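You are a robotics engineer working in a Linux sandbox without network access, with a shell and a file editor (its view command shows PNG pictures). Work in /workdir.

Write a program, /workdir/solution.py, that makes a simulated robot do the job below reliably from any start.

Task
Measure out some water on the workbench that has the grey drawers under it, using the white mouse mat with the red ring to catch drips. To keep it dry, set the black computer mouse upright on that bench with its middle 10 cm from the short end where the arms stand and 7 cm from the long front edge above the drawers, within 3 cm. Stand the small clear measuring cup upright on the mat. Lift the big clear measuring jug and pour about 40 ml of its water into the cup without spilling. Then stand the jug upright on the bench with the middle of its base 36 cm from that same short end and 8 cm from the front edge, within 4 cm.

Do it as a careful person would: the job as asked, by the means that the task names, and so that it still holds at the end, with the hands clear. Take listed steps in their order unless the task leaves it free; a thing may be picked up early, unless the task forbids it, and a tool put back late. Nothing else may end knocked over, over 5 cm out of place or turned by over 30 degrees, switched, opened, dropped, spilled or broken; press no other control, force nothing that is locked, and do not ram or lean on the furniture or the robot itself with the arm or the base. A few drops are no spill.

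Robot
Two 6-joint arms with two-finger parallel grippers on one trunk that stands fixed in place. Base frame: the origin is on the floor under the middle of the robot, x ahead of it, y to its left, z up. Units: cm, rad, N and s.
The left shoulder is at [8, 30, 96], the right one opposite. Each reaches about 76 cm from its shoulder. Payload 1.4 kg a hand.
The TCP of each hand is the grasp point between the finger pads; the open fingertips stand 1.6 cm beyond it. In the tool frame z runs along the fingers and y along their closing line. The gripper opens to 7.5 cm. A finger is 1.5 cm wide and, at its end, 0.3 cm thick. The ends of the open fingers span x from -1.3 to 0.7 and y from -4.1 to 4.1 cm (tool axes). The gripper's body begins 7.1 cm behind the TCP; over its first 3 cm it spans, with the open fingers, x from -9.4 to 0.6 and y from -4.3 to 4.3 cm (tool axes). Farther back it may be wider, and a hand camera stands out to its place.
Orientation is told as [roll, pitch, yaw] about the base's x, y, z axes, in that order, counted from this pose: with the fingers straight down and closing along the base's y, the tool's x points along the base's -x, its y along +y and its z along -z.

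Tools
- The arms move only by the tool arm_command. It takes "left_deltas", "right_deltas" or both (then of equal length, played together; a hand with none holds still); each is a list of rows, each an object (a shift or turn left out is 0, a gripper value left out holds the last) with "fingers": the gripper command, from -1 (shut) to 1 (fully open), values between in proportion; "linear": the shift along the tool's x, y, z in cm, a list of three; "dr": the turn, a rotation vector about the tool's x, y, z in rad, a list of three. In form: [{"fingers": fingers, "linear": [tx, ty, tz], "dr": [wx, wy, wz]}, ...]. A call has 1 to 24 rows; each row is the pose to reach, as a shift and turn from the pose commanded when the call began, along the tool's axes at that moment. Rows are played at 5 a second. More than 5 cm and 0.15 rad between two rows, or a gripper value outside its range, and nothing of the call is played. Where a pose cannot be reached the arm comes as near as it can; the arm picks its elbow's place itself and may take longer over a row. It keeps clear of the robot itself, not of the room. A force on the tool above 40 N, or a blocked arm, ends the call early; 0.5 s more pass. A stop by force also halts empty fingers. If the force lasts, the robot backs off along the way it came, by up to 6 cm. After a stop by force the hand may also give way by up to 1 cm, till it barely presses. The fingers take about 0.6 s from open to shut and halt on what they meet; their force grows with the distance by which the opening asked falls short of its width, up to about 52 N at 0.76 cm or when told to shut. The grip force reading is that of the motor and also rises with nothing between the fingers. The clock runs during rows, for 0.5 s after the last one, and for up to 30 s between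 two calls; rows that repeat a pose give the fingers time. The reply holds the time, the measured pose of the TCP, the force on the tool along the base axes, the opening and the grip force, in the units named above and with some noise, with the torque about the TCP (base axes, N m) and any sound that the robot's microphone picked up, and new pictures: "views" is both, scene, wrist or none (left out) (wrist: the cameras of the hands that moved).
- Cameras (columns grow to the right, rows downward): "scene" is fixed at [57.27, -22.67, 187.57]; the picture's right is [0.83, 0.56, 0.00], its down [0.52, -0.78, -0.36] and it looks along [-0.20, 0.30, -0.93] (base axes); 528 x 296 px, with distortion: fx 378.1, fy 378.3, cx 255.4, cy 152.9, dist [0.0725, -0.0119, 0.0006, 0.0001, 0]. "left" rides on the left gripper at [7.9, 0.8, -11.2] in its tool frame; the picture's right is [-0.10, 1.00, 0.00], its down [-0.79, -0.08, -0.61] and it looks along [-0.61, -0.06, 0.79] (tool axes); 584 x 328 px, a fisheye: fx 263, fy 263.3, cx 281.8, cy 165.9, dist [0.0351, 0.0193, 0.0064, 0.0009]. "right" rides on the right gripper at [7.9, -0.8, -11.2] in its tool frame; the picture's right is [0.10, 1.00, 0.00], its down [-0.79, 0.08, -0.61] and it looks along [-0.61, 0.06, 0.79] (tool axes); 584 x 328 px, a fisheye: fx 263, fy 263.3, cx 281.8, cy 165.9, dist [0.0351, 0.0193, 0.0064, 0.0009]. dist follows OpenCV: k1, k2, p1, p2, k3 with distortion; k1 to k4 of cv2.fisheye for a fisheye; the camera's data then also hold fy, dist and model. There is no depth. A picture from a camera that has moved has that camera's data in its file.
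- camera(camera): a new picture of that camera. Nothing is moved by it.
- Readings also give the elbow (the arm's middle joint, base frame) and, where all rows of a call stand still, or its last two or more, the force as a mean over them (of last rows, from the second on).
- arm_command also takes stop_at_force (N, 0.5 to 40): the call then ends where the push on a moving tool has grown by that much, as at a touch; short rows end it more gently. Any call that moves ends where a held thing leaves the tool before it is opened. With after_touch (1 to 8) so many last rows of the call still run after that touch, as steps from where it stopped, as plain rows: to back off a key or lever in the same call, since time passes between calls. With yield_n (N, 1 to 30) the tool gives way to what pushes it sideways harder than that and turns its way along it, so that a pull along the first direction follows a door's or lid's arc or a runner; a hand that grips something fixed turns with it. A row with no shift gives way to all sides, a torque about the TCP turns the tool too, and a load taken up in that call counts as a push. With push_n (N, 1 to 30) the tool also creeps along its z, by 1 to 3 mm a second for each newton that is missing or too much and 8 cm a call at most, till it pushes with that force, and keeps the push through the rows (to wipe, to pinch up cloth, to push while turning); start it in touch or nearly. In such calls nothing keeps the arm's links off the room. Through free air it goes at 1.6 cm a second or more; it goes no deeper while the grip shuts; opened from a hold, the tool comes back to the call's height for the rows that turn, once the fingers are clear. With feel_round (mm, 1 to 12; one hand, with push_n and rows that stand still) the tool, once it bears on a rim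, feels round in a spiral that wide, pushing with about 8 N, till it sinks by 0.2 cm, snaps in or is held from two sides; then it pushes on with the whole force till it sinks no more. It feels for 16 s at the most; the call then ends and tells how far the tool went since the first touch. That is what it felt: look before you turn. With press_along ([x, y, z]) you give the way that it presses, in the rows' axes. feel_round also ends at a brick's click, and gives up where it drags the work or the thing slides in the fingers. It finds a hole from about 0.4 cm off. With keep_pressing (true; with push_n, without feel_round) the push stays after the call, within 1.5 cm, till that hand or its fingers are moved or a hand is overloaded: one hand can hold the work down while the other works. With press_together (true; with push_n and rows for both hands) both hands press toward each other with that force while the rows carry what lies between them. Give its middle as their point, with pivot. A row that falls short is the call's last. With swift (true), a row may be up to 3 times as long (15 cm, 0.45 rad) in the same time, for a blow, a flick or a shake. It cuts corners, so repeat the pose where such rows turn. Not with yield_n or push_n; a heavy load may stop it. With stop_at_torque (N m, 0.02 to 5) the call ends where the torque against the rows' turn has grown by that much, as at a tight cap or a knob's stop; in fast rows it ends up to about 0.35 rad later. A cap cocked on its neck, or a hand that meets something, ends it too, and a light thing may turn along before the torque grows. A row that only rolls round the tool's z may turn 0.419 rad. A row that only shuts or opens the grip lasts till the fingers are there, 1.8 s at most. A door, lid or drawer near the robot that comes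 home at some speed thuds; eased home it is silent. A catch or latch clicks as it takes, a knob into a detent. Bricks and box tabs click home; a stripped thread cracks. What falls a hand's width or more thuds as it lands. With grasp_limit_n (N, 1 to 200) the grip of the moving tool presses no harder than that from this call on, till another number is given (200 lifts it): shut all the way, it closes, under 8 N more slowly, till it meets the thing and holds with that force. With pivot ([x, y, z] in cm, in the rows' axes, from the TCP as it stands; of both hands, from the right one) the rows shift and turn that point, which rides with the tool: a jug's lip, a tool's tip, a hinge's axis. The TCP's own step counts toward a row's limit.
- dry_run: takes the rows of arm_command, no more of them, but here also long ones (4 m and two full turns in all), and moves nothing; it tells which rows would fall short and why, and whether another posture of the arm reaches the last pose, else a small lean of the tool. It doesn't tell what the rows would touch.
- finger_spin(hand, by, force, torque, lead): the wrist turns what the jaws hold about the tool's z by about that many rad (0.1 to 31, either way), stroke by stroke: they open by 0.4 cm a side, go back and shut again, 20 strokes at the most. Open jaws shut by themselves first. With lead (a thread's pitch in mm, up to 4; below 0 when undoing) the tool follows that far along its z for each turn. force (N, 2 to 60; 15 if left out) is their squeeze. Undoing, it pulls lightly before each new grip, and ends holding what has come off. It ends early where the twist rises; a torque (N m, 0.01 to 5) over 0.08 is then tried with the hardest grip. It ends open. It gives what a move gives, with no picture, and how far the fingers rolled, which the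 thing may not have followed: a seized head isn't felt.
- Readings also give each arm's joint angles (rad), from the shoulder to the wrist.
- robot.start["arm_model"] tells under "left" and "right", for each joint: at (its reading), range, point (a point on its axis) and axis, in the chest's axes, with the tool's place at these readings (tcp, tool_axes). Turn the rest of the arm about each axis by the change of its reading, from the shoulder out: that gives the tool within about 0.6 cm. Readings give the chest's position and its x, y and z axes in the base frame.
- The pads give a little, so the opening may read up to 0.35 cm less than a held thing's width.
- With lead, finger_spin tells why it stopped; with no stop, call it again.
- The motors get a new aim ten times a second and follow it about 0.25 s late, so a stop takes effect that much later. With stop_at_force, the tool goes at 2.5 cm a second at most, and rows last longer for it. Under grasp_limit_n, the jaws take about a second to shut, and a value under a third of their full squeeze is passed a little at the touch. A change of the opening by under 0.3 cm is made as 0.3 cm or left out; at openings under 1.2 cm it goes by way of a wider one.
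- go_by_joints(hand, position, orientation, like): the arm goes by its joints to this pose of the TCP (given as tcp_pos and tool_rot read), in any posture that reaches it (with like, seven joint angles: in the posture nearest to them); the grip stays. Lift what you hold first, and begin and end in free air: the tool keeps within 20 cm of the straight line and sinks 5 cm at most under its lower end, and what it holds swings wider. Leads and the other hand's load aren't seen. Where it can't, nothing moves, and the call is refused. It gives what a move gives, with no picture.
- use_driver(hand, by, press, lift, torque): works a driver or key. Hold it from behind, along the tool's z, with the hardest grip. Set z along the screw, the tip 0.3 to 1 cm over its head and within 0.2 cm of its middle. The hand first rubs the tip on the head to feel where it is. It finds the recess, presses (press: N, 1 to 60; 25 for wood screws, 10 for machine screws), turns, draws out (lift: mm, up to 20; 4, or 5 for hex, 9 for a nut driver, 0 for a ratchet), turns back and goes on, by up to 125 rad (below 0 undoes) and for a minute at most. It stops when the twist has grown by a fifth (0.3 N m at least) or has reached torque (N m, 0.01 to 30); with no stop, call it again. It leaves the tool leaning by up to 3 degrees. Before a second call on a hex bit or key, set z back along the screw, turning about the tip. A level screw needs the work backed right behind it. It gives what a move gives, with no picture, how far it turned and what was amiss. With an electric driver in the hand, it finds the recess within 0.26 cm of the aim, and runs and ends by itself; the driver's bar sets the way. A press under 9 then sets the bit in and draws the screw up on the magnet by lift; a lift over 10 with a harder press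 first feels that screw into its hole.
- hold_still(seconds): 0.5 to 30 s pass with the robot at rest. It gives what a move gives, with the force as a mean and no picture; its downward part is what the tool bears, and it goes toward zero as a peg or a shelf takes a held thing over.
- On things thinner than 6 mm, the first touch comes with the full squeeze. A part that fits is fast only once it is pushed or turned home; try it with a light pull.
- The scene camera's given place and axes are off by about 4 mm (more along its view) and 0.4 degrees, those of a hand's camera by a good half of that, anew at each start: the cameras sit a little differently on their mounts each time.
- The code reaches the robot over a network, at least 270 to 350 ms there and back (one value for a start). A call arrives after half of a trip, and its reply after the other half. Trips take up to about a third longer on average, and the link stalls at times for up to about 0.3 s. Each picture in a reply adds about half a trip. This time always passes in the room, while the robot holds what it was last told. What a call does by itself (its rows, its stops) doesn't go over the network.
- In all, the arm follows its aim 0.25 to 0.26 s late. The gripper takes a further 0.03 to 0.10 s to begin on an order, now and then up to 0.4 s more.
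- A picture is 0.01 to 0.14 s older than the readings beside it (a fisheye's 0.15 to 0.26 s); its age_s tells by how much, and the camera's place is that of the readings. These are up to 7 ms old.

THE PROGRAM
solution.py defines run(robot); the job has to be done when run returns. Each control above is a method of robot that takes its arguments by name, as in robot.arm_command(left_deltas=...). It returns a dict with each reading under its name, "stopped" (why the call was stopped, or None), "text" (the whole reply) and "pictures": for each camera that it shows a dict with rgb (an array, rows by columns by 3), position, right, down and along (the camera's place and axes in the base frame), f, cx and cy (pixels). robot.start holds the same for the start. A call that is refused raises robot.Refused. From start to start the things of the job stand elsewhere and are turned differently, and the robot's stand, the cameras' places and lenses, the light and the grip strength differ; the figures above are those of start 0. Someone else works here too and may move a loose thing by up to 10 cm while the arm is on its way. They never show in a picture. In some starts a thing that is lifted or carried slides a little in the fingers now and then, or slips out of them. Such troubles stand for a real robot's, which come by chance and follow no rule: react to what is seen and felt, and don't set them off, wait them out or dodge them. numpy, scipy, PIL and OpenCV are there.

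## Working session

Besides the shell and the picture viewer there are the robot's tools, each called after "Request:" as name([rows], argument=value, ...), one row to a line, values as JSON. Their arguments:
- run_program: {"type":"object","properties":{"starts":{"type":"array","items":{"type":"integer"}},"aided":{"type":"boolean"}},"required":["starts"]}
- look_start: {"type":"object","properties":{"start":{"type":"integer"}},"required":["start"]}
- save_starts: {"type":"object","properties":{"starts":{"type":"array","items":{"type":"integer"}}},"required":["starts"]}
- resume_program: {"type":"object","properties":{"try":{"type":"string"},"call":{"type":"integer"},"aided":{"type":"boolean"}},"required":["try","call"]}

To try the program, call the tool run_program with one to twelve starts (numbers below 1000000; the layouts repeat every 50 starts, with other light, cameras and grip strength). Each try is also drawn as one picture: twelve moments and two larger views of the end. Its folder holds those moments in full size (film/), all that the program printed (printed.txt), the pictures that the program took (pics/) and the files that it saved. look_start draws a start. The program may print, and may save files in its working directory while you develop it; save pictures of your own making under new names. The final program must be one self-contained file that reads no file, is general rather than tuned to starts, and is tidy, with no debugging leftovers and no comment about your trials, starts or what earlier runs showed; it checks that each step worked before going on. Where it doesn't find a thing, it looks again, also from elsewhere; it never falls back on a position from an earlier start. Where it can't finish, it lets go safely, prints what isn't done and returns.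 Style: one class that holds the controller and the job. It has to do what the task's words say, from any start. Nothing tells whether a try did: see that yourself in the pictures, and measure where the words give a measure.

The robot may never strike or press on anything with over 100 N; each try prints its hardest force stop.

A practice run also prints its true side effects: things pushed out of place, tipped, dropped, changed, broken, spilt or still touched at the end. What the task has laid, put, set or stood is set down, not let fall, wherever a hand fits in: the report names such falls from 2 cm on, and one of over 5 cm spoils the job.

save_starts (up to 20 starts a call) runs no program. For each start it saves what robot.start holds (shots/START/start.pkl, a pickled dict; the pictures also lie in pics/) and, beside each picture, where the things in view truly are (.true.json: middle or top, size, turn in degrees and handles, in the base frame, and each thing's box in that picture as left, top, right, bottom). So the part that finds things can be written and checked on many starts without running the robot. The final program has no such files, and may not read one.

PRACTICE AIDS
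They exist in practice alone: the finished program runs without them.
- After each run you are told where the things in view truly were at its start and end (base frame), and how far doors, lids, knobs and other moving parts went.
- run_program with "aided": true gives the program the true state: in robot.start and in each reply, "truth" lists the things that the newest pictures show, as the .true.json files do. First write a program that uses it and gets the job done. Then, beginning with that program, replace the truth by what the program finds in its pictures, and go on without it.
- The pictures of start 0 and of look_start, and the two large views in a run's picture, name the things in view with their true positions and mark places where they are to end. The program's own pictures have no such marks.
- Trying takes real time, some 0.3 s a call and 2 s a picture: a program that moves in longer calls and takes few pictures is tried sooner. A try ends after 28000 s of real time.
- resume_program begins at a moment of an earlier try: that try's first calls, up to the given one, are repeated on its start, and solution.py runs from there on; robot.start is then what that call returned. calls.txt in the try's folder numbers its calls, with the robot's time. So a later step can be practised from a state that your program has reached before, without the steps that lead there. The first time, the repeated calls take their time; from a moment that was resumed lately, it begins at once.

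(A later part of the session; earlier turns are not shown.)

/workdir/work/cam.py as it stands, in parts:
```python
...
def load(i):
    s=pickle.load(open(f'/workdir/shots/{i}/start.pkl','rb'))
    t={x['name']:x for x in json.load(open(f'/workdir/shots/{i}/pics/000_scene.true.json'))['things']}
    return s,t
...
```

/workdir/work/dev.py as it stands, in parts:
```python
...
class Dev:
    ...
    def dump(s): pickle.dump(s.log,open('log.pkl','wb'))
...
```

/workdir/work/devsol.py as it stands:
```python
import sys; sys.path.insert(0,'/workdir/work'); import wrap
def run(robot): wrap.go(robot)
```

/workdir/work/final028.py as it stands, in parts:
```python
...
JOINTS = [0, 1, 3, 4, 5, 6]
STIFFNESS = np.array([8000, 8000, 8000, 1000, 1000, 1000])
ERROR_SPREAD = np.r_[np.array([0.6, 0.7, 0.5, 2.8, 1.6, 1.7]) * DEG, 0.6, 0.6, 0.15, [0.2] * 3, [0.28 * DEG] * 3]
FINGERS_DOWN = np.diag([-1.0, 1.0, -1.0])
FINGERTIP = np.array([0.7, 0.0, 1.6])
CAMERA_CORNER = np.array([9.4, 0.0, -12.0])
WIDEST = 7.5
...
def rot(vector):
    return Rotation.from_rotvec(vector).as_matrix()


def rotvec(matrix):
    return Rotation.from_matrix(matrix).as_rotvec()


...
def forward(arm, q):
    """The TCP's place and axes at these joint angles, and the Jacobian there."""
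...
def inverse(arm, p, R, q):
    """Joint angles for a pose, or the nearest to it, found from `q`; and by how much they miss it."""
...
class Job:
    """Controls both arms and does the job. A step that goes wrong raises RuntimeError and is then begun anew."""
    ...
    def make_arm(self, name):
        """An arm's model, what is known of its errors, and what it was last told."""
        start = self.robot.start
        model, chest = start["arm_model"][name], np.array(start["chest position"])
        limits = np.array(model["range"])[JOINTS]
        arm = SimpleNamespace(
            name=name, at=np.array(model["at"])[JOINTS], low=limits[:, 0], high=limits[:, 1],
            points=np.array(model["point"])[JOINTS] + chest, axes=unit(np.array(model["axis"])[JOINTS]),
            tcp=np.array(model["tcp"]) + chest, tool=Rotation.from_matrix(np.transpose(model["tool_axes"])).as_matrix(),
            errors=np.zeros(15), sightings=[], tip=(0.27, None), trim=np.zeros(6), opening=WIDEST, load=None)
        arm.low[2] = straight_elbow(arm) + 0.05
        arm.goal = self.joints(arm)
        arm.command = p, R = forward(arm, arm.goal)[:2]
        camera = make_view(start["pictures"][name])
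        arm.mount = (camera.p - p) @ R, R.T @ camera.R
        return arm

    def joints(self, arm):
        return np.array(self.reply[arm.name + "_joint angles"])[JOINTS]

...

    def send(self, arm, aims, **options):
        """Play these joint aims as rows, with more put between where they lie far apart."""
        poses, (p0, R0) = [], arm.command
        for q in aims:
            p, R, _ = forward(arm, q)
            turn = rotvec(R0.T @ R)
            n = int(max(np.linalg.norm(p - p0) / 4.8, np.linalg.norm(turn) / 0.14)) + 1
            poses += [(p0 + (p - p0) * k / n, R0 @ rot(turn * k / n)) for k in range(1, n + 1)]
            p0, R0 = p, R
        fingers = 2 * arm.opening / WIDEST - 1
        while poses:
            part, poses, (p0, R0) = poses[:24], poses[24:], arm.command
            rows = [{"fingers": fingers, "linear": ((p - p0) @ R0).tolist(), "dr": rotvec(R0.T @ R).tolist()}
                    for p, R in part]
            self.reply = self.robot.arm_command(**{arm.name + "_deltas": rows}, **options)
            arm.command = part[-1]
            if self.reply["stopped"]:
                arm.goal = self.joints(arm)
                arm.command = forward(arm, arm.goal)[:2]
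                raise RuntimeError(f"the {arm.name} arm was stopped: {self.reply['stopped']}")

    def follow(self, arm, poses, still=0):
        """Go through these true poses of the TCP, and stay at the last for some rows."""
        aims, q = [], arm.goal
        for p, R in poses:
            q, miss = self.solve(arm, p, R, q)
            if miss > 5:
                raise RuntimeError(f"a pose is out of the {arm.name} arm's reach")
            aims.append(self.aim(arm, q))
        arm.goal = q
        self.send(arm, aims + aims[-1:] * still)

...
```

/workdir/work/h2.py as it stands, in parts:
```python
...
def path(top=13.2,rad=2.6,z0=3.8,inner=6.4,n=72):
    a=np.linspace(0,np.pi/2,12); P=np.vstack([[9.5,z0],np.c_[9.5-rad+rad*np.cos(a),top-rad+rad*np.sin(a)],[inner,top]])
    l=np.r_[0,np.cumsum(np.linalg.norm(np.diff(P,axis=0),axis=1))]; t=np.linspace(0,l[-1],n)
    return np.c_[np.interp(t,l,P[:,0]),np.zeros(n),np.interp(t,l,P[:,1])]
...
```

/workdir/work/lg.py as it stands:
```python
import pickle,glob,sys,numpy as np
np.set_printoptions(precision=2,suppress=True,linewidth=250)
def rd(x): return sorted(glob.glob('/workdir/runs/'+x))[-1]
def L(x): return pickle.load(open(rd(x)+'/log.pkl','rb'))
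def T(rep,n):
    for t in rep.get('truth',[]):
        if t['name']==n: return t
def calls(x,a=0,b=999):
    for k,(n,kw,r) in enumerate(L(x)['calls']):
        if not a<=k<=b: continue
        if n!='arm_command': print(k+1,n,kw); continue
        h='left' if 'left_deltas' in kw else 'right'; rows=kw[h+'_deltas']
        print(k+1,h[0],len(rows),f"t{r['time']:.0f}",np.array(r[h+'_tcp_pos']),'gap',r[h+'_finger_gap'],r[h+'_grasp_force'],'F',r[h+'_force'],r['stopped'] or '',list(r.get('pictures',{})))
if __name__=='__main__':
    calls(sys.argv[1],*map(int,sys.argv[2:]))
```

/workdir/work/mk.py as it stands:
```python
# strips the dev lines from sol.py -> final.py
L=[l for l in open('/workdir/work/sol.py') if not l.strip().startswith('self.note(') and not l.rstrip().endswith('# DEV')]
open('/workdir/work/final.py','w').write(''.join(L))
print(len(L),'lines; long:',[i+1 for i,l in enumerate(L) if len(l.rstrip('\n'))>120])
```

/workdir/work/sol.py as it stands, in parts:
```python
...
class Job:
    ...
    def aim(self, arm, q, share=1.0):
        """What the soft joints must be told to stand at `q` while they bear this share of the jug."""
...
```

```bash
cd /workdir/work; cat > blk.py <<'E'
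from lg import *; from sol import *; import os
rows_all=[]
for d in sorted(glob.glob('/workdir/runs/01[6-9]_*')+glob.glob('/workdir/runs/02*')):
    if not os.path.exists(d+'/log.pkl'): continue
    r=os.path.basename(d)
    try: G=L(r)
    except Exception as e: continue
    j=Job.__new__(Job); j.robot=SimpleNamespace(start=G['start']); j.reply=G['start']; arm=j.make_arm('left')
    p,R=arm.command; qm=arm.goal; qc=qm
    for k,(n,kw,rep) in enumerate(G['calls']):
        if n=='go_by_joints' and kw['hand']=='left':
            p=np.array(kw['position']); R=Rotation.from_euler('xyz',kw['orientation']).as_matrix()@FINGERS_DOWN; qm=np.array(rep['left_joint angles'])[JOINTS]; qc=qm
        if n!='arm_command' or 'left_deltas' not in kw: continue
        rows=kw['left_deltas']; p1=p+R@np.array(rows[-1]['linear']); R1=R@rot(np.array(rows[-1]['dr']))
        q0=qm; qm=np.array(rep['left_joint angles'])[JOINTS]; pm,Rm,_=forward(arm,qm); pm0,Rm0,_=forward(arm,q0)
        loaded=0.6<rep['left_finger_gap']<2.6
        if loaded or rep['stopped']:
            qc0=qc; qc,_=inverse(arm,p1,R1,qm)
            rows_all.append(dict(run=r,k=k+1,n=len(rows),stop=rep['stopped'],e0=p-pm0,a0=rotvec(R@Rm0.T),e=p1-pm,a=rotvec(R1@Rm.T),dp=p1-p,da=rotvec(R1@R.T),dq=qc-qm,F=rep['left_force'],text=rep['text'],loaded=loaded,rows=rows,moved=pm-pm0))
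        p,R=p1,R1
        if rep['stopped']: p,R=pm,Rm
pickle.dump(rows_all,open('blk.pkl','wb'))
E
python blk.py; python - <<'E'
import pickle,numpy as np
np.set_printoptions(precision=2,suppress=True,linewidth=250)
A=pickle.load(open('/workdir/work/blk.pkl','rb')); nn=np.linalg.norm
print(len(A),len({a['run'] for a in A}))
for a in A:
    if a['stop'] and 'left the tool' not in a['stop']: print(a['run'],a['k'],a['n'],a['stop'][:60],'e0',a['e0'],'%.2f %.3f'%(nn(a['e0']),nn(a['a0'])),'dp',a['dp'],a['da'],'moved',a['moved'])
ok=[a for a in A if not a['stop']]
print('pos',np.percentile([nn(a['e']) for a in ok],[5,25,50,75,95,99,100]),'ang',np.percentile([nn(a['a']) for a in ok],[5,25,50,75,95,99,100]))
print('joint max',np.abs([a['dq'] for a in ok]).max(0))
for a in sorted(ok,key=lambda a:-nn(a['e']))[:8]: print(a['run'],a['k'],a['n'],a['e'],'%.3f'%nn(a['a']),a['dp'],a['moved'])
E
```

```text
3079 63
029_start508 148 4 stopped in row 4 (left hand): the arm was blocked; the comma e0 [0.95 0.   4.6 ] 4.69 0.184 dp [ 0.15 -0.04 -2.78] [ 0.  0. -0.] moved [-0.69 -0.11 -4.47]
029_start508 154 4 stopped in row 4 (left hand): the arm was blocked; the comma e0 [ 0.99 -0.14  4.14] 4.25 0.138 dp [ 0.16 -0.04 -2.77] [ 0.  0. -0.] moved [-0.6   0.02 -3.81]
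029_start509 157 8 stopped in row 8 (left hand): the arm was blocked; the comma e0 [ 1.09 -0.16  4.19] 4.33 0.159 dp [0.15 0.05 3.6 ] [ 0.01 -0.05  0.  ] moved [-0.47 -0.11  0.24]
pos [0.78 2.41 2.84 3.79 5.57 6.32 8.74] ang [0.03 0.1  0.12 0.16 0.22 0.24 0.25]
joint max [0.02 0.08 0.1  0.15 0.09 0.11]
018_start17 178 10 [-2.26  0.4  -8.43] 0.214 [-0.85  0.62 -3.3 ] [ 0.1   0.21 -0.3 ]
029_start511 83 8 [1.74 0.06 6.83] 0.255 [0.18 0.13 3.63] [0.38 0.02 2.05]
018_start4 86 11 [ 1.35 -0.43  6.81] 0.227 [-5.39 -6.49  4.82] [-5.11 -6.38  4.48]
018_start4 84 9 [ 1.68 -0.37  6.67] 0.248 [0.03 0.02 4.16] [ 0.12 -0.15  2.44]
027_start334 81 8 [ 1.65 -0.05  6.68] 0.252 [ 0.2  -0.01  3.61] [ 0.47 -0.06  2.18]
018_start4 88 2 [ 1.32 -0.41  6.71] 0.225 [0. 0. 0.] [ 0.03 -0.01  0.09]
026_start321 90 7 [1.31 0.17 6.61] 0.222 [ 0.04 -0.03  3.23] [ 0.41 -0.04  1.96]
022_start101 110 8 [1.59 0.   6.52] 0.245 [ 0.26 -0.02  3.49] [ 0.29 -0.08  1.79]
```

```bash
cd /workdir/work; python - <<'E'
from lg import *
for r,ks in (('029_start509',range(154,160)),('029_start508',range(146,164)),('029_start511',range(81,86))):
    G=L(r); print(r)
    for k in ks:
        n,kw,rep=G['calls'][k-1]
        if n!='arm_command': print(k,n,rep.get('time')); continue
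        rows=kw['left_deltas']; t0=[c[2]['time'] for c in G['calls'][:k-1] if 'time' in c[2]][-1]
        print(k,len(rows),'dt-rows %.2f'%(rep['time']-t0-0.2*len(rows)),np.array(rows[-1]['linear']),np.array(rep['left_tcp_pos']),np.array(rep['left_joint angles']),rep['left_force'],rep['left_finger_gap'],rep['stopped'] and 'STOP')
        if k==157 and r.endswith('509'): print(rep['text'][420:]); print([np.array(x['linear']) for x in rows]); print({k:v for k,v in kw.items() if k!='left_deltas'})
E
```

```text
029_start509
154 2 dt-rows 0.80 [ 0.29  0.03 -0.08] [ 46.21  14.18 100.95] [ 0.22 -0.1   0.    2.41 -0.53  1.14 -0.1 ] [-2.5, 0.4, 1.0] 3.3 None
155 7 dt-rows 1.10 [0. 0. 0.] [ 46.35  14.23 101.12] [ 0.23 -0.1   0.    2.41 -0.53  1.15 -0.12] [-1.2, 0.2, 1.0] 0.93 None
156 8 dt-rows 0.80 [-4.98  0.8   0.09] [ 46.47  14.22 101.44] [ 0.23 -0.1   0.    2.41 -0.54  1.15 -0.12] [-1.6, -0.2, -2.7] 0.93 None
157 8 dt-rows 1.40 [-3.55  0.58 -0.08] [ 46.03  14.15 101.72] [ 0.23 -0.12  0.    2.35 -0.39  1.14 -0.11] [-0.6, -0.5, -1.6] 0.95 STOP
[0.03, 0.01, -0.01]
right_finger_gap: 0.0
right_grasp_force: 41.7
right_joint angles: [0.414, 0.482, 0.0, 1.309, 0.562, 1.508, -0.03]
right_elbow: [19.0, -24.3, 119.42]
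left joints allow a turn about the tool's z of: [1.92, -2.094]
chest position: [0.0, -0.0, 95.99]
chest axes: [[1.0, 0.0, 0.0], [0.0, 1.0, 0.0], [0.0, 0.0, 1.0]]
stops so far: 1
stopped in row 8 (left hand): the arm was blocked; the commanded pose is now the measured one
[array([-0.82,  0.17,  0.04]), array([-1.16,  0.22,  0.03]), array([-1.58,  0.29,  0.01]), array([-2.05,  0.36, -0.01]), array([-2.53,  0.43, -0.03]), array([-2.95,  0.49, -0.05]), array([-3.28,  0.54, -0.07]), array([-3.55,  0.58, -0.08])]
{}
158 5 dt-rows 0.80 [-9.28  0.6  -1.8 ] [ 46.14  14.21 107.02] [ 0.2  -0.19  0.    2.3  -0.39  1.07 -0.16] [0.6, -0.9, -8.6] 0.88 None
159 2 dt-rows 0.90 [ 1.38 -0.4  -0.36] [ 45.59  14.4  105.73] [ 0.2  -0.19  0.    2.29 -0.31  1.06 -0.16] [0.5, -1.0, -7.5] 0.88 None
029_start508
146 camera None
147 5 dt-rows 2.20 [-0.56  0.81  0.15] [ 47.37  13.42 106.17] [ 0.24 -0.13  0.    2.23 -0.32  1.12 -0.24] [-5.3, -0.3, -6.0] 0.86 None
148 4 dt-rows 1.30 [ 2.7  -0.65  0.24] [ 46.74  13.35 101.7 ] [ 0.24 -0.09  0.    2.32 -0.39  1.12 -0.23] [0.0, -0.7, -1.7] 0.86 STOP
149 5 dt-rows 0.90 [-8.91  2.08 -1.08] [ 47.56  13.41 106.66] [ 0.24 -0.14  0.    2.25 -0.39  1.12 -0.25] [0.1, 0.7, -8.9] 0.86 None
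150 2 dt-rows 0.80 [ 0.85 -0.46 -0.3 ] [ 47.14  13.57 106.13] [ 0.23 -0.14  0.    2.25 -0.34  1.11 -0.25] [2.7, -1.4, -5.1] 0.86 None
151 camera None
152 camera None
153 1 dt-rows 2.00 [-0.12  0.03 -0.15] [ 46.82  13.71 105.73] [ 0.23 -0.15  0.    2.25 -0.3   1.09 -0.25] [-1.3, -1.5, -9.6] 0.86 None
154 4 dt-rows 1.30 [ 2.69 -0.56  0.4 ] [ 46.2   13.68 102.  ] [ 0.23 -0.11  0.    2.3  -0.32  1.08 -0.23] [0.4, -0.9, -1.1] 0.86 STOP
155 5 dt-rows 0.90 [-7.89  1.6  -0.86] [ 46.89  13.59 106.57] [ 0.23 -0.15  0.    2.24 -0.31  1.09 -0.26] [-2.3, 0.7, -9.5] 0.86 None
156 2 dt-rows 0.80 [ 0.68 -0.16  0.13] [ 46.89  13.66 106.49] [ 0.23 -0.15  0.    2.24 -0.3   1.08 -0.26] [-1.5, 0.2, -5.5] 0.86 None
157 2 dt-rows 0.80 [ 0.56 -0.15  0.16] [ 46.85  13.6  106.16] [ 0.23 -0.15  0.    2.23 -0.29  1.08 -0.26] [-3.8, 1.6, -6.2] 0.86 None
158 camera None
159 camera None
160 1 dt-rows 2.00 [-0.07 -0.27  0.12] [ 46.86  13.39 106.11] [ 0.23 -0.14  0.    2.23 -0.29  1.08 -0.26] [-5.1, 1.7, -7.0] 0.86 None
161 4 dt-rows 0.90 [ 2.69 -0.47  0.49] [ 47.25  13.34 103.98] [ 0.23 -0.1   0.    2.28 -0.37  1.08 -0.26] [0.0, 0.2, -2.4] 0.83 None
162 2 dt-rows 0.80 [ 0.68 -0.37 -0.17] [ 46.93  13.33 103.24] [ 0.23 -0.1   0.    2.3  -0.4   1.08 -0.26] [0.2, -0.2, -2.0] 0.83 None
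163 7 dt-rows 0.80 [ 1.99 -0.36  0.33] [ 47.26  13.26 101.59] [ 0.23 -0.06  0.    2.35 -0.5   1.08 -0.26] [-0.3, 0.1, -1.8] 0.83 None
029_start511
81 7 dt-rows 1.10 [0. 0. 0.] [52.65 20.54 97.98] [ 0.02  0.15  0.    2.17 -0.4   0.98 -0.22] [-3.6, -0.3, 0.5] 0.97 None
82 8 dt-rows 0.90 [-5.79  1.21 -0.22] [52.87 20.44 98.28] [ 0.03  0.15  0.    2.17 -0.41  0.99 -0.22] [-2.2, 0.6, -5.9] 0.97 None
83 8 dt-rows 0.90 [-3.52  0.78 -0.41] [ 53.26  20.51 100.34] [ 0.02  0.13  0.    2.11 -0.33  0.99 -0.22] [-0.1, -0.3, -8.5] 0.97 None
84 2 dt-rows 0.90 [-0.11 -0.26 -0.43] [ 53.    20.52 100.9 ] [ 0.02  0.11  0.    2.11 -0.31  0.98 -0.22] [2.2, -0.1, -6.5] 0.97 None
85 2 dt-rows 0.90 [ 0.4  -0.21 -0.15] [ 52.7   20.53 100.67] [ 0.02  0.11  0.    2.11 -0.29  0.98 -0.22] [4.1, 0.3, -5.6] 0.97 None
```

```bash
cd /workdir/work; cat > ../solution.py <<'E'
import numpy as np
from scipy.spatial.transform import Rotation
FD=np.diag([-1.,1,-1])
def run(robot):
    out=[]; s=robot.start
    R=Rotation.from_euler('xyz',s['left_tool_rot']).as_matrix()@FD
    up=np.array([0,0,1.])@R; last=[s]
    def go(tag,zs,**kw):
        rows=[dict(fingers=-1,linear=(up*z).tolist()) for z in zs]
        r=robot.arm_command(left_deltas=rows,**kw); l=last[0]; last[0]=r
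        out.append('%s n%d dt%.1f dz%.2f %s'%(tag,len(zs),r['time']-l['time']-0.2*len(zs),r['left_tcp_pos'][2]-l['left_tcp_pos'][2],(r['stopped'] or '')[:18]))
        return r['stopped']
    tests=[('still4',[0]*4),('still8',[0]*8),('still24',[0]*24),('creep8',np.linspace(0,-.2,9)[1:]),('creep24',np.linspace(0,-.4,25)[1:]),
           ('back',[.6]),('down1/4',np.linspace(0,-1,5)[1:]),('up',np.linspace(0,1,5)[1:]),('down1.5/12',np.linspace(0,-1.5,13)[1:]),('up',np.linspace(0,1.5,13)[1:]),
           ('down2/4',np.linspace(0,-2,5)[1:]),('up',np.linspace(0,2,5)[1:]),('down2.7/8',np.linspace(0,-2.7,9)[1:]),('up',np.linspace(0,2.7,9)[1:]),
           ('down2.7/3',np.linspace(0,-2.7,4)[1:]),('up',np.linspace(0,2.7,4)[1:]),('down2.7/4',np.linspace(0,-2.7,5)[1:]),('up',np.linspace(0,2.7,5)[1:])]
    for t,z in tests:
        if go(t,z): break
    print('; '.join(out))
E
grep -n "^14[4-9] " ../runs/029_start508/calls.txt
```

```text
144:144 214.1 s arm_command
145:145 214.5 s camera
146:146 214.9 s camera
147:147 217.3 s arm_command
148:148 219.4 s arm_command
149:149 221.3 s arm_command
```

Request:
resume_program(try="029_start508", call=147)

```text
start 508: the program ran to its end; ended at 236 s after 5 calls; force stops 0; side effects: jug is still touched; picture: runs/030_start508/film.png
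truly, at the start (base frame, cm): computer mouse middle [49.6, 4.9, 94.2], turned -117.0 degrees; workbench right end top [36.1, 4.9, 92.0], turned -135.0 degrees; measuring cup middle [42.0, -13.9, 94.5], turned 126.0 degrees; mouse pad middle [54.2, 1.8, 92.1], turned -115.0 degrees; measuring jug middle [56.2, 25.1, 99.2], turned -135.0 degrees; workbench middle [113.1, 50.6, 46.0], turned -135.0 degrees; workshop sign middle [63.8, -15.3, 104.4], turned -132.0 degrees
truly, at the end (base frame, cm): computer mouse middle [33.5, 2.0, 93.9], turned -118.0 degrees; workbench right end top [36.1, 4.9, 92.0], turned -135.0 degrees; measuring cup middle [54.4, 1.6, 94.8], turned 126.0 degrees; mouse pad middle [54.3, 1.8, 92.1], turned -115.0 degrees; measuring jug middle [51.3, 20.1, 99.9], turned -133.0 degrees; workbench middle [113.1, 50.6, 46.0], turned -135.0 degrees; workshop sign middle [63.8, -15.3, 104.4], turned -132.0 degrees; frame polish can middle [71.9, -13.2, 101.4], turned -75.0 degrees; brake bleed syringe middle [90.0, -13.5, 100.8], turned -135.0 degrees; tied diagnostic lead hank middle [83.0, -19.5, 118.7], turned -84.0 degrees; top chest drawer middle [75.7, 22.4, 73.7], slid to 0.0 (shut 0.0, open 38.0); flat screwdriver middle [92.9, -8.6, 113.4], turned -45.0 degrees; charger lead middle [95.7, 8.8, 100.9]; second chest drawer middle [75.7, 22.4, 67.6], slid to 0.0 (shut 0.0, open 38.0)
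truly, parts that move: top chest drawer slides from 0 (shut) to 380 (open) mm: 0 at the start, 0 to 0 on the way, 0 at the end; second chest drawer slides from 0 (shut) to 380 (open) mm: 0 at the start, 0 to 0 on the way, 0 at the end
still4 n4 dt0.8 dz0.00 ; still8 n8 dt0.8 dz-0.02 ; still24 n24 dt0.8 dz-0.03 ; creep8 n8 dt0.9 dz-0.10 ; creep24 n24 dt1.3 dz-3.59 stopped in row 24
```

```bash
cd /workdir/work; cat > probe.py <<'E'
import numpy as np,pickle
from scipy.spatial.transform import Rotation
FD=np.diag([-1.,1,-1]); rot=lambda v:Rotation.from_rotvec(v).as_matrix(); rv=lambda M:Rotation.from_matrix(M).as_rotvec()
def meas(r): return np.array(r['left_tcp_pos']),Rotation.from_euler('xyz',r['left_tool_rot']).as_matrix()@FD
def cmd(run,n):
    G=pickle.load(open(f'/workdir/runs/{run}/log.pkl','rb'))
    for name,kw,rep in G['calls'][:n]:
        if name=='go_by_joints' and kw['hand']=='left': p=np.array(kw['position']); R=Rotation.from_euler('xyz',kw['orientation']).as_matrix()@FD
        if name=='arm_command' and 'left_deltas' in kw:
            x=kw['left_deltas'][-1]; p,R=p+R@x['linear'],R@rot(x['dr'])
            if rep['stopped']: p,R=meas(rep)
    return p,R
L=lambda d,n,s=0: list(np.linspace(0,d,n+1)[1:])+[d]*s
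def probe(robot,tests,run='029_start508',n=147):
    P0,R0=cmd(run,n); P0=P0+[0,0,3]; st=dict(p=P0-[0,0,3],R=R0,r=robot.start); out=[]; U=np.array([0,0,1.])
    def go(poses):
        p,R=st['p'],st['R']; l=st['r']
        r=robot.arm_command(left_deltas=[dict(fingers=-1,linear=((a-p)@R).tolist(),dr=rv(R.T@A).tolist()) for a,A in poses]); st['r']=r
        st['p'],st['R']=meas(r) if r['stopped'] else poses[-1]
        return r['stopped'],r['left_tcp_pos'][2]-l['left_tcp_pos'][2]
    def to(p1,n=6):
        for _ in range(3):
            p,R=st['p'],st['R']
            if not go([(p+(p1-p)*k/n,R@rot(rv(R.T@R0)*k/n)) for k in range(1,n+1)])[0]: return
            out.append('(reset stopped)')
    for tag,pre,zs in tests:
        to(P0+pre*U); to(P0)
        s,dz=go([(P0+z*U,R0) for z in zs]); out.append('%s:%s'%(tag,'STOP'+s[14:17] if s else '%.2f'%dz))
    print(' '.join(out))
E
cat > ../solution.py <<'E'
import sys; sys.path.insert(0,'/workdir/work')
from probe import *
def run(robot):
    T=[]
    for d,n,s in [(-.8,24,0),(-.4,24,0),(-.4,8,0),(-.4,4,0),(-.4,2,0),(-.4,1,0),(-.8,1,0),(-.8,2,0),(-.8,4,0),(-.8,8,0),(-.8,8,1),(-.8,8,3),(-2.7,4,0),(-2.7,4,0),(-2.7,4,1),(-2.7,4,2),(-2.7,8,0),(-1.5,4,0),(-1.5,12,0)]:
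        T.append((f'{d}/{n}+{s}',-3,L(d,n,s)))
    for d,n,s in [(.4,24,0),(.8,8,0),(.8,2,0),(1.5,4,0),(2.7,8,0)]:
        T.append((f'{d}/{n}+{s}',3,L(d,n,s)))
    probe(robot,T)
E
```

```text
(no output)
```

Request:
resume_program(try="029_start508", call=147)

```text
start 508: the program crashed; ended at 217 s after 0 calls; force stops 0; side effects: jug is still touched; picture: runs/031_start508/film.png
truly, at the start (base frame, cm): computer mouse middle [49.6, 4.9, 94.2], turned -117.0 degrees; workbench right end top [36.1, 4.9, 92.0], turned -135.0 degrees; measuring cup middle [42.0, -13.9, 94.5], turned 126.0 degrees; mouse pad middle [54.2, 1.8, 92.1], turned -115.0 degrees; measuring jug middle [56.2, 25.1, 99.2], turned -135.0 degrees; workbench middle [113.1, 50.6, 46.0], turned -135.0 degrees; workshop sign middle [63.8, -15.3, 104.4], turned -132.0 degrees
truly, at the end (base frame, cm): computer mouse middle [33.5, 2.0, 93.9], turned -118.0 degrees; workbench right end top [36.1, 4.9, 92.0], turned -135.0 degrees; measuring cup middle [54.4, 1.6, 94.8], turned 126.0 degrees; mouse pad middle [54.3, 1.8, 92.1], turned -115.0 degrees; measuring jug middle [52.7, 19.8, 104.1], turned -134.0 degrees; workbench middle [113.1, 50.6, 46.0], turned -135.0 degrees; workshop sign middle [63.8, -15.3, 104.4], turned -132.0 degrees; frame polish can middle [71.9, -13.2, 101.4], turned -75.0 degrees; brake bleed syringe middle [90.0, -13.5, 100.8], turned -135.0 degrees; tied diagnostic lead hank middle [83.0, -19.5, 118.7], turned -84.0 degrees; flat screwdriver middle [92.9, -8.6, 113.4], turned -45.0 degrees; charger lead middle [95.7, 8.8, 100.9]
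Traceback (most recent call last):
  File "solution.py", line 9, in run
    probe(robot,T)
    ~~~~~^^^^^^^^^
  File "/workdir/work/probe.py", line 15, in probe
    P0,R0=cmd(run,n); P0=P0+[0,0,3]; st=dict(p=P0-[0,0,3],R=R0,r=robot.start); out=[]; U=np.array([0,0,1.])
          ~~~^^^^^^^
  File "/workdir/work/probe.py", line 10, in cmd
    x=kw['left_deltas'][-1]; p,R=p+R@x['linear'],R@rot(x['dr'])
                                 ^
UnboundLocalError: cannot access local variable 'p' where it is not associated with a value
```

```bash
cd /workdir/work; sed -i "s#'rb'))\$#'rb')); p,R=meas(G['start'])#" probe.py; python -c "
from probe import *
print(cmd('029_start508',147)[0])"
```

```text
[ 48.29776647  13.44477333 110.71937815]
```

Request:
resume_program(try="029_start508", call=147)

```text
start 508: the program crashed; ended at 423 s after 86 calls; force stops 0; side effects: jug is still touched; picture: runs/032_start508/film.png
truly, at the start (base frame, cm): computer mouse middle [49.6, 4.9, 94.2], turned -117.0 degrees; workbench right end top [36.1, 4.9, 92.0], turned -135.0 degrees; measuring cup middle [42.0, -13.9, 94.5], turned 126.0 degrees; mouse pad middle [54.2, 1.8, 92.1], turned -115.0 degrees; measuring jug middle [56.2, 25.1, 99.2], turned -135.0 degrees; workbench middle [113.1, 50.6, 46.0], turned -135.0 degrees; workshop sign middle [63.8, -15.3, 104.4], turned -132.0 degrees
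truly, at the end (base frame, cm): computer mouse middle [33.5, 2.0, 93.9], turned -118.0 degrees; workbench right end top [36.1, 4.9, 92.0], turned -135.0 degrees; measuring cup middle [54.4, 1.6, 94.8], turned 126.0 degrees; mouse pad middle [54.3, 1.8, 92.1], turned -115.0 degrees; measuring jug middle [51.4, 20.6, 104.9], turned -133.0 degrees; workbench middle [113.1, 50.6, 46.0], turned -135.0 degrees; workshop sign middle [63.8, -15.3, 104.4], turned -132.0 degrees; frame polish can middle [71.9, -13.2, 101.4], turned -75.0 degrees; brake bleed syringe middle [90.0, -13.5, 100.8], turned -135.0 degrees; tied diagnostic lead hank middle [83.0, -19.5, 118.7], turned -84.0 degrees; flat screwdriver middle [92.9, -8.6, 113.4], turned -45.0 degrees; charger lead middle [95.7, 8.8, 100.9]
Traceback (most recent call last):
  File "solution.py", line 9, in run
    probe(robot,T)
    ~~~~~^^^^^^^^^
  File "/workdir/work/probe.py", line 28, in probe
    s,dz=go([(P0+z*U,R0) for z in zs]); out.append('%s:%s'%(tag,'STOP'+s[14:17] if s else '%.2f'%dz))
         ~~^^^^^^^^^^^^^^^^^^^^^^^^^^^
  File "/workdir/work/probe.py", line 18, in go
    r=robot.arm_command(left_deltas=[dict(fingers=-1,linear=((a-p)@R).tolist(),dr=rv(R.T@A).tolist()) for a,A in poses]); st['r']=r
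Refused: row 1 steps farther than a row can; nothing moved
```

```bash
cd /workdir/work; tail -88 ../runs/032_start508/calls.txt | awk 'NR>1{printf "%.1f ", $2-p} {p=$2} END{print ""}'; tail -3 ../runs/032_start508/calls.txt
python - <<'E'
s=open('probe.py').read()
s=s.replace("""        for _ in range(3):
            p,R=st['p'],st['R']
""","""        for _ in range(6):
            p,R=st['p'],st['R']; d=p1-p
""").replace("out.append('(reset stopped)')","out.append('(reset %.1f/%d stopped)'%(d[2],n)); n+=1")
s=s.replace("""        s,dz=go([(P0+z*U,R0) for z in zs]); out""","""        try: s,dz=go([(P0+z*U,R0) for z in zs])
        except Exception: out.append('refused'); continue
        out""")
open('probe.py','w').write(s)
E
```

```text
0.4 2.4 2.0 2.1 5.6 2.5 2.0 2.1 6.1 2.1 2.1 2.9 2.6 2.5 2.5 2.0 2.2 2.5 2.0 2.0 1.8 2.5 2.6 2.5 2.0 1.5 2.6 2.5 2.6 2.5 2.1 1.5 2.6 2.5 2.5 2.0 1.7 2.0 2.0 2.1 2.5 2.6 2.5 2.1 2.9 2.6 2.5 2.5 2.6 2.6 2.1 3.1 2.4 2.6 2.0 2.0 3.5 2.1 2.0 2.1 2.5 2.5 2.6 2.0 2.1 2.1 2.1 2.3 2.5 2.0 2.1 2.5 2.5 2.6 2.5 2.2 2.9 2.5 2.1 2.0 2.2 2.5 2.5 2.6 2.6 2.5 2.5 
230 417.5 s arm_command
231 420.0 s arm_command
232 422.5 s arm_command
```

Request:
resume_program(try="029_start508", call=147)

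```text
start 508: the program ran to its end; ended at 499 s after 112 calls; force stops 0; side effects: jug is still touched; picture: runs/033_start508/film.png
truly, at the start (base frame, cm): computer mouse middle [49.6, 4.9, 94.2], turned -117.0 degrees; workbench right end top [36.1, 4.9, 92.0], turned -135.0 degrees; measuring cup middle [42.0, -13.9, 94.5], turned 126.0 degrees; mouse pad middle [54.2, 1.8, 92.1], turned -115.0 degrees; measuring jug middle [56.2, 25.1, 99.2], turned -135.0 degrees; workbench middle [113.1, 50.6, 46.0], turned -135.0 degrees; workshop sign middle [63.8, -15.3, 104.4], turned -132.0 degrees
truly, at the end (base frame, cm): computer mouse middle [33.5, 2.0, 93.9], turned -118.0 degrees; workbench right end top [36.1, 4.9, 92.0], turned -135.0 degrees; measuring cup middle [54.4, 1.6, 94.8], turned 126.0 degrees; mouse pad middle [54.3, 1.8, 92.1], turned -115.0 degrees; measuring jug middle [51.9, 21.0, 113.1], turned -134.0 degrees; workbench middle [113.1, 50.6, 46.0], turned -135.0 degrees; workshop sign middle [63.8, -15.3, 104.4], turned -132.0 degrees; frame polish can middle [71.9, -13.2, 101.4], turned -75.0 degrees; brake bleed syringe middle [90.0, -13.5, 100.8], turned -135.0 degrees; tied diagnostic lead hank middle [83.0, -19.5, 118.7], turned -84.0 degrees; flat screwdriver middle [92.9, -8.6, 113.4], turned -45.0 degrees; charger lead middle [95.7, 8.8, 100.9]
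-0.8/24+0:-0.03 (reset -2.2/6 stopped) (reset 8.1/7 stopped) -0.4/24+0:STOP 24 (reset 3.3/6 stopped) (reset 4.6/7 stopped) -0.4/8+0:STOP 8  -0.4/4+0:STOP 4  (reset 3.1/6 stopped) (reset 4.8/7 stopped) (reset 5.8/8 stopped) -0.4/2+0:STOP 2  (reset 3.3/6 stopped) (reset 4.8/7 stopped) (reset 6.0/8 stopped) -0.4/1+0:STOP 1  -0.8/1+0:STOP 1  (reset 3.0/6 stopped) (reset 4.8/7 stopped) (reset 5.8/8 stopped) (reset 6.5/9 stopped) (reset 6.3/10 stopped) -0.8/2+0:0.08 (reset -2.2/6 stopped) -0.8/4+0:STOP 4  -0.8/8+0:STOP 8  (reset 3.1/6 stopped) (reset 4.9/7 stopped) -0.8/8+1:STOP 9  (reset 3.1/6 stopped) (reset 4.7/7 stopped) (reset 6.0/8 stopped) (reset 6.5/9 stopped) (reset 6.4/10 stopped) (reset 6.3/11 stopped) (reset 9.2/6 stopped) (reset 6.1/7 stopped) (reset 6.6/8 stopped) -0.8/8+3:STOP 11 -2.7/4+0:STOP 4  (reset 4.3/6 stopped) (reset 5.3/7 stopped) (reset 6.0/8 stopped) -2.7/4+0:STOP 4  -2.7/4+1:STOP 5  (reset 4.0/6 stopped) -2.7/4+2:STOP 6  (reset 4.5/6 stopped) -2.7/8+0:STOP 8  -1.5/4+0:STOP 4  -1.5/12+0:-0.11 (reset -3.0/6 stopped) 0.4/24+0:0.53 (reset -3.0/6 stopped) 0.8/8+0:0.76 (reset -3.0/6 stopped) 0.8/2+0:0.98 (reset -3.0/6 stopped) (reset 4.4/7 stopped) (reset 5.5/8 stopped) (reset 6.3/9 stopped) 1.5/4+0:1.80 (reset -3.0/6 stopped) (reset 4.7/7 stopped) 2.7/8+0:2.89
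```

```bash
cd /workdir/work; cp final028.py ../solution.py
python - <<'E'
import pickle,numpy as np
np.set_printoptions(precision=3,suppress=True,linewidth=250)
A=[a for a in pickle.load(open('blk.pkl','rb')) if not a['stop'] and a['run']>'020']
w=np.array([abs(a['dq'][3]) for a in A]); print(len(w)); print(np.sort(w)[-30:])
print(np.histogram(w,np.arange(0.08,0.17,0.005))[0])
runs=sorted({a['run'] for a in A})
print(np.sort([max(abs(a['dq'][3]) for a in A if a['run']==r) for r in runs]))
for r in ('029_start508','029_start509','029_start511','029_start506'):
    print(r,' '.join('%d:%.0f'%(a['k'],-1000*a['dq'][3]) for a in A if a['run']==r and (a['n']>1 or abs(a['dq'][3])>.12))[:900])
E
```

```text
2579
[0.14  0.14  0.14  0.14  0.14  0.14  0.14  0.14  0.141 0.141 0.141 0.141 0.141 0.141 0.141 0.142 0.143 0.143 0.143 0.143 0.143 0.144 0.144 0.144 0.145 0.145 0.147 0.148 0.149 0.149]
[75 56 41 67 75 97 86 83 84 67 47 30 20  5  0  0  0]
[0.107 0.109 0.111 0.111 0.113 0.114 0.114 0.115 0.116 0.116 0.117 0.118 0.119 0.119 0.121 0.121 0.122 0.124 0.124 0.124 0.125 0.127 0.127 0.129 0.13  0.13  0.131 0.132 0.132 0.132 0.132 0.133 0.133 0.133 0.134 0.134 0.135 0.136 0.136 0.137 0.139
 0.14  0.14  0.141 0.141 0.143 0.143 0.144 0.144 0.145 0.148 0.149]
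029_start508 77:-1 78:116 79:123 80:124 81:118 84:121 85:90 86:90 89:78 90:78 93:76 96:50 97:41 98:52 140:54 142:121 143:115 144:114 147:124 149:61 150:53 155:49 156:38 157:41 161:58 162:53 163:44 171:-122
029_start509 100:-10 101:96 102:103 103:100 104:109 105:110 108:105 109:83 110:87 113:109 114:112 117:141 118:145 119:141 120:135 121:125 124:-23 155:-8 156:103 158:51 159:56 162:52 163:76 164:78 165:74 170:-74 195:-8 196:115 197:109 198:104 201:115 202:89 203:71 204:75 207:73 210:64 211:68 214:60 270:53 272:111 273:113 276:117 277:125 278:120 279:109 280:107 286:-54
029_start511 81:-3 82:121 83:132 84:119 85:128 86:122 87:125 90:134 91:106 92:121 95:79 98:82 101:75 102:79 142:57 144:140 145:139 148:143 149:143 150:135 151:144 152:144 153:134 155:-17
029_start506 80:-8 81:17 82:-9 83:39 84:39 87:111 88:110 89:75 90:67 93:72 96:69 99:63 100:70 101:78 133:47 135:58 144:56 146:132 147:34 148:20 152:35 153:33 157:-10
```

```bash
cd /workdir/work; cat > probe2.py <<'E'
from probe import *
import sol
from types import SimpleNamespace
def probe2(robot,tests,run='029_start508',n=147):
    G=pickle.load(open(f'/workdir/runs/{run}/log.pkl','rb'))
    j=sol.Job.__new__(sol.Job); j.robot=SimpleNamespace(start=G['start']); j.reply=G['start']; arm=j.make_arm('left')
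    P0,R0=cmd(run,n); st=dict(p=P0,R=R0,r=robot.start); P0=P0+[0,0,3]; out=[]; U=np.array([0,0,1.])
    jq=lambda r:np.array(r['left_joint angles'])[sol.JOINTS]
    def go(poses,e):
        p,R=st['p'],st['R']; l=st['r']; q=sol.inverse(arm,*poses[-1],jq(l))[0]
        if e: q=q+e*np.eye(6)[3]; poses=poses+[sol.forward(arm,q)[:2]]
        r=robot.arm_command(left_deltas=[dict(fingers=-1,linear=((a-p)@R).tolist(),dr=rv(R.T@A).tolist()) for a,A in poses]); st['r']=r
        st['p'],st['R']=poses[-1]
        if r['stopped']:
            try: st['r']=robot.go_by_joints(hand='left',position=P0.tolist(),orientation=Rotation.from_matrix(R0@FD).as_euler('xyz').tolist(),like=r['left_joint angles']); st['p'],st['R']=P0,R0
            except robot.Refused as x: out.append('REFUSED'); raise
            return 'STOP'+('(again)' if st['r']['stopped'] else '')
        return '%.0f'%(1000*(jq(r)-q)[3])
    def to(p1,e,n=6):
        p,R=st['p'],st['R']
        return go([(p+(p1-p)*k/n,R0) for k in range(1,n+1)],e)
    try:
        for e,pre,zs in tests:
            a=to(P0+pre*U,0.03),to(P0,0.03),go([(P0+z*U,R0) for z in zs],e); out.append('e%.3f %.1f/%d:%s'%(e,zs[-1],len(zs),','.join(a)))
            if 'again' in out[-1]: break
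    finally: print(' | '.join(out))
E
cat > ../solution.py <<'E'
import sys; sys.path.insert(0,'/workdir/work')
from probe2 import *
def run(robot):
    T=[]
    for e in (0.03,0.02,0.01,0.005,0):
        for d,n in [(-.8,4),(-2.7,4),(-2.7,8),(2.7,8)]: T.append((e,-3 if d<0 else 3,L(d,n)))
    probe2(robot,T)
E
```

```text
(no output)
```

Request:
resume_program(try="029_start508", call=147)

```text
start 508: the program ran to its end; ended at 356 s after 63 calls; force stops 0; side effects: jug is still touched; picture: runs/034_start508/film.png
truly, at the start (base frame, cm): computer mouse middle [49.6, 4.9, 94.2], turned -117.0 degrees; workbench right end top [36.1, 4.9, 92.0], turned -135.0 degrees; measuring cup middle [42.0, -13.9, 94.5], turned 126.0 degrees; mouse pad middle [54.2, 1.8, 92.1], turned -115.0 degrees; measuring jug middle [56.2, 25.1, 99.2], turned -135.0 degrees; workbench middle [113.1, 50.6, 46.0], turned -135.0 degrees; workshop sign middle [63.8, -15.3, 104.4], turned -132.0 degrees
truly, at the end (base frame, cm): computer mouse middle [33.5, 2.0, 93.9], turned -118.0 degrees; workbench right end top [36.1, 4.9, 92.0], turned -135.0 degrees; measuring cup middle [54.4, 1.6, 94.8], turned 126.0 degrees; mouse pad middle [54.3, 1.8, 92.1], turned -115.0 degrees; measuring jug middle [52.8, 20.2, 108.2], turned -132.0 degrees; workbench middle [113.1, 50.6, 46.0], turned -135.0 degrees; workshop sign middle [63.8, -15.3, 104.4], turned -132.0 degrees; frame polish can middle [71.9, -13.2, 101.4], turned -75.0 degrees; brake bleed syringe middle [90.0, -13.5, 100.8], turned -135.0 degrees; tied diagnostic lead hank middle [83.0, -19.5, 118.7], turned -84.0 degrees; flat screwdriver middle [92.9, -8.6, 113.4], turned -45.0 degrees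; charger lead middle [95.7, 8.8, 100.9]
e0.030 -0.8/4:105,100,109 | e0.030 -2.7/4:105,104,114 | e0.030 -2.7/8:113,98,111 | e0.030 2.7/8:101,102,106 | e0.020 -0.8/4:108,100,114 | e0.020 -2.7/4:104,93,116 | e0.020 -2.7/8:117,100,112 | e0.020 2.7/8:103,102,102 | e0.010 -0.8/4:110,105,115 | e0.010 -2.7/4:111,98,124 | e0.010 -2.7/8:113,112,122 | e0.010 2.7/8:91,107,97 | e0.005 -0.8/4:115,102,124 | e0.005 -2.7/4:116,105,STOP | e0.005 -2.7/8:106,110,STOP | e0.005 2.7/8:101,114,98 | e0.000 -0.8/4:113,86,122 | e0.000 -2.7/4:102,100,STOP | e0.000 -2.7/8:106,104,125 | e0.000 2.7/8:105,102,105
```

```bash
cd /workdir/work; cp final028.py ../solution.py; python - <<'E'
from lg import *
np.set_printoptions(precision=3,suppress=True,linewidth=250)
A=[a for a in pickle.load(open('blk.pkl','rb')) if a['run']>'020']
res=[]
for r in sorted({a['run'] for a in A}):
    N=L(r)['notes']; er=[n for n in N if n[1]=='errors' and n[2]=='left'][-1][3]
    B=[a for a in A if a['run']==r]; st=[a['k'] for a in B if a['stop'] and 'blocked' in a['stop']]
    B=[a for a in B if not a['stop'] and a['k']<min(st or [999])]
    if not B: continue
    w=max(-a['dq'][3] for a in B); vol=[n for n in N if n[1]=='jug taken'][0][4].volume
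    res.append((w+er[3],r[4:],w,er[3],er[1]+er[2]+er[3],max(np.linalg.norm(a['a']) for a in B),vol,st))
for x in sorted(res)[::-1][:12]+sorted(res)[:3]+[x for x in res if x[-1]]: print('%.3f %s lag %.3f off %.3f pitchoff %.3f ang %.3f vol %d'%x[:-1],x[-1])
E
```

```text
0.226 start509 lag 0.145 off 0.081 pitchoff 0.083 ang 0.217 vol 340 [157]
0.223 start319 lag 0.132 off 0.091 pitchoff 0.090 ang 0.224 vol 357 []
0.218 start8 lag 0.131 off 0.087 pitchoff 0.092 ang 0.232 vol 383 []
0.217 start335 lag 0.129 off 0.089 pitchoff 0.092 ang 0.206 vol 340 []
0.211 start508 lag 0.124 off 0.088 pitchoff 0.091 ang 0.236 vol 391 [148, 154]
0.205 start109 lag 0.119 off 0.086 pitchoff 0.085 ang 0.207 vol 316 []
0.193 start333 lag 0.127 off 0.067 pitchoff 0.067 ang 0.216 vol 349 []
0.191 start312 lag 0.124 off 0.068 pitchoff 0.071 ang 0.218 vol 391 []
0.184 start340 lag 0.148 off 0.036 pitchoff 0.034 ang 0.242 vol 400 []
0.183 start527 lag 0.133 off 0.050 pitchoff 0.053 ang 0.240 vol 400 []
0.182 start27 lag 0.130 off 0.052 pitchoff 0.053 ang 0.234 vol 418 []
0.181 start321 lag 0.149 off 0.032 pitchoff 0.030 ang 0.241 vol 383 []
0.057 start517 lag 0.124 off -0.067 pitchoff -0.080 ang 0.220 vol 391 []
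0.058 start17 lag 0.127 off -0.069 pitchoff -0.078 ang 0.243 vol 444 []
0.066 start325 lag 0.114 off -0.048 pitchoff -0.054 ang 0.211 vol 316 []
0.211 start508 lag 0.124 off 0.088 pitchoff 0.091 ang 0.236 vol 391 [148, 154]
0.226 start509 lag 0.145 off 0.081 pitchoff 0.083 ang 0.217 vol 340 [157]
```

```bash
cd /workdir/work
python - <<'E'
from lg import *; from sol import *
np.set_printoptions(precision=3,suppress=True,linewidth=250)
A=[a for a in pickle.load(open('blk.pkl','rb')) if a['run']>'026']
out=[]
for r in sorted({a['run'] for a in A}):
    G=L(r); N=G['notes']; j=Job.__new__(Job); j.robot=SimpleNamespace(start=G['start']); j.reply=G['start']; arm=j.make_arm('left')
    arm.errors=[n for n in N if n[1]=='errors' and n[2]=='left'][-1][3]; tk=[n for n in N if n[1]=='jug taken'][0]; arm.load=tk[4]
    end=min([n[0] for n in N if n[1] in('jug put','trouble') and n[0]>tk[0]]); B=[a for a in A if a['run']==r and tk[0]+1<a['k']<end-4 and not a['stop']]
    g=[];res=[]
    for a in B:
        q=np.array(G['calls'][a['k']-1][2]['left_joint angles'])[JOINTS]; s=(q-j.aim(arm,q))[3]
        if s>0.07: g.append(s); res.append(-a['dq'][3]-s)
    if g: out.append((max(g),min(res),max(res),arm.errors[3]))
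out=np.array(out); print(len(out)); print(np.percentile(out,[0,10,50,90,100],axis=0))
E
grep -n "command" sol.py
```

```text
31
[[ 0.121 -0.053 -0.018 -0.067]
 [ 0.123 -0.038 -0.008 -0.041]
 [ 0.137 -0.032  0.002 -0.005]
 [ 0.148 -0.021  0.007  0.081]
 [ 0.156 -0.019  0.009  0.091]]
611:        arm.command = p, R = forward(arm, arm.goal)[:2]
658:        poses, (p0, R0) = [], arm.command
667:            part, poses, (p0, R0) = poses[:24], poses[24:], arm.command
670:            self.reply = self.robot.arm_command(**{arm.name + "_deltas": rows}, **options)
671:            arm.command = part[-1]
674:                arm.command = forward(arm, arm.goal)[:2]
744:        """Take the empty hand clear of the bench, and command that pose anew in case a row has fallen short."""
749:        p, R = arm.command
```

```bash
cd /workdir/work; cp sol.py old/sol029.py; python - <<'E'
s=open('sol.py').read()
a=s.index('    def send(self'); b=s.index('    def follow(self')
print(s[a:b])
new='''    def send(self, arm, aims, **options):
        """Play these joint aims as rows, with more put between where they lie far apart.

        A call that ends with the wrist far below its aim counts as blocked, and the arm then sags. So under a heavy
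        load a last row eases that aim, while friction keeps the wrist where it is."""
        path = [arm.command]
        for q in aims:
            (p0, R0, _), (p, R, _) = forward(arm, path[-1]), forward(arm, q)
            n = int(max(np.linalg.norm(p - p0) / 4.5, np.linalg.norm(rotvec(R0.T @ R)) / 0.135)) + 1
            path += list(np.linspace(path[-1], q, n + 1)[1:])
        droop = arm.goal + arm.trim - path[-1] + arm.errors[:6]
        ease = np.clip(droop - WRIST_DROOP, 0, 0.04) * WRIST
        fingers = 2 * arm.opening / WIDEST - 1
        for first in range(1, len(path), 23):
            part, (p0, R0, _) = path[first:first + 23], forward(arm, arm.command)
            if ease.any():
                part.append(part[-1] + ease)
            rows = [{"fingers": fingers, "linear": ((p - p0) @ R0).tolist(), "dr": rotvec(R0.T @ R).tolist()}
                    for p, R, _ in (forward(arm, q) for q in part)]
            self.reply = self.robot.arm_command(**{arm.name + "_deltas": rows}, **options)
            arm.command = part[-1]
            if self.reply["stopped"]:
                arm.goal = arm.command = self.joints(arm)
                raise RuntimeError(f"the {arm.name} arm was stopped: {self.reply['stopped']}")

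'''
s=s[:a]+new+s[b:]
s=s.replace('''        arm.goal = self.joints(arm)
        arm.command = p, R = forward(arm, arm.goal)[:2]
''','''        arm.goal = arm.command = self.joints(arm)
        p, R, _ = forward(arm, arm.goal)
''')
s=s.replace("        p, R = arm.command\n","        p, R, _ = forward(arm, arm.command)\n")
s=s.replace('''STIFFNESS = np.array([8000, 8000, 8000, 1000, 1000, 1000])
''','''STIFFNESS = np.array([8000, 8000, 8000, 1000, 1000, 1000])
WRIST = np.eye(6)[3]
WRIST_DROOP = 0.19
''')
open('sol.py','w').write(s)
E
python mk.py; diff final028.py final.py | grep -c '^[<>]'; cp devsol.py ../solution.py; cat exp.py | head -20
```

```text
    def send(self, arm, aims, **options):
        """Play these joint aims as rows, with more put between where they lie far apart."""
        poses, (p0, R0) = [], arm.command
        for q in aims:
            p, R, _ = forward(arm, q)
            turn = rotvec(R0.T @ R)
            n = int(max(np.linalg.norm(p - p0) / 4.8, np.linalg.norm(turn) / 0.14)) + 1
            poses += [(p0 + (p - p0) * k / n, R0 @ rot(turn * k / n)) for k in range(1, n + 1)]
            p0, R0 = p, R
        fingers = 2 * arm.opening / WIDEST - 1
        while poses:
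            part, poses, (p0, R0) = poses[:24], poses[24:], arm.command
            rows = [{"fingers": fingers, "linear": ((p - p0) @ R0).tolist(), "dr": rotvec(R0.T @ R).tolist()}
                    for p, R in part]
            self.reply = self.robot.arm_command(**{arm.name + "_deltas": rows}, **options)
            arm.command = part[-1]
            if self.reply["stopped"]:
                arm.goal = self.joints(arm)
                arm.command = forward(arm, arm.goal)[:2]
                raise RuntimeError(f"the {arm.name} arm was stopped: {self.reply['stopped']}")


1237 lines; long: []
36
from sol import *
import sol
class Dump(sol.Job):
    """practice only: empties the cup after the job so that the report gives its true content"""
    def run(self):
        super().run()
        if self.poured<5: return
        arm=self.right; place=self.cup; out=bearing(place-arm.points[0])
        angle,end,pitch=self.plan_way(arm,place,[out],self.mat,3.1,45)
        arm.fingers=1.0
        self.travel(arm,*self.approach(place,angle,pitch,3.1,7.5,5))
        self.take(arm,place,angle,pitch,3.1,15,(4.6,6.6))
        p,R=self.pose(arm,arm.goal)
        p=p+8*UP; R2=tool_axes(angle,80*DEG)
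        self.move(arm,p,R,step=1.5)
        q=arm.goal.copy()
        sign=1 if q[5]<0.5*(arm.low[5]+arm.high[5]) else -1
        self.move(arm,p,R2,turn=0.08)
        q=arm.goal.copy(); room=(arm.high[5]-q[5]) if sign>0 else (q[5]-arm.low[5])
        self.note('dump room',room/DEG)
```

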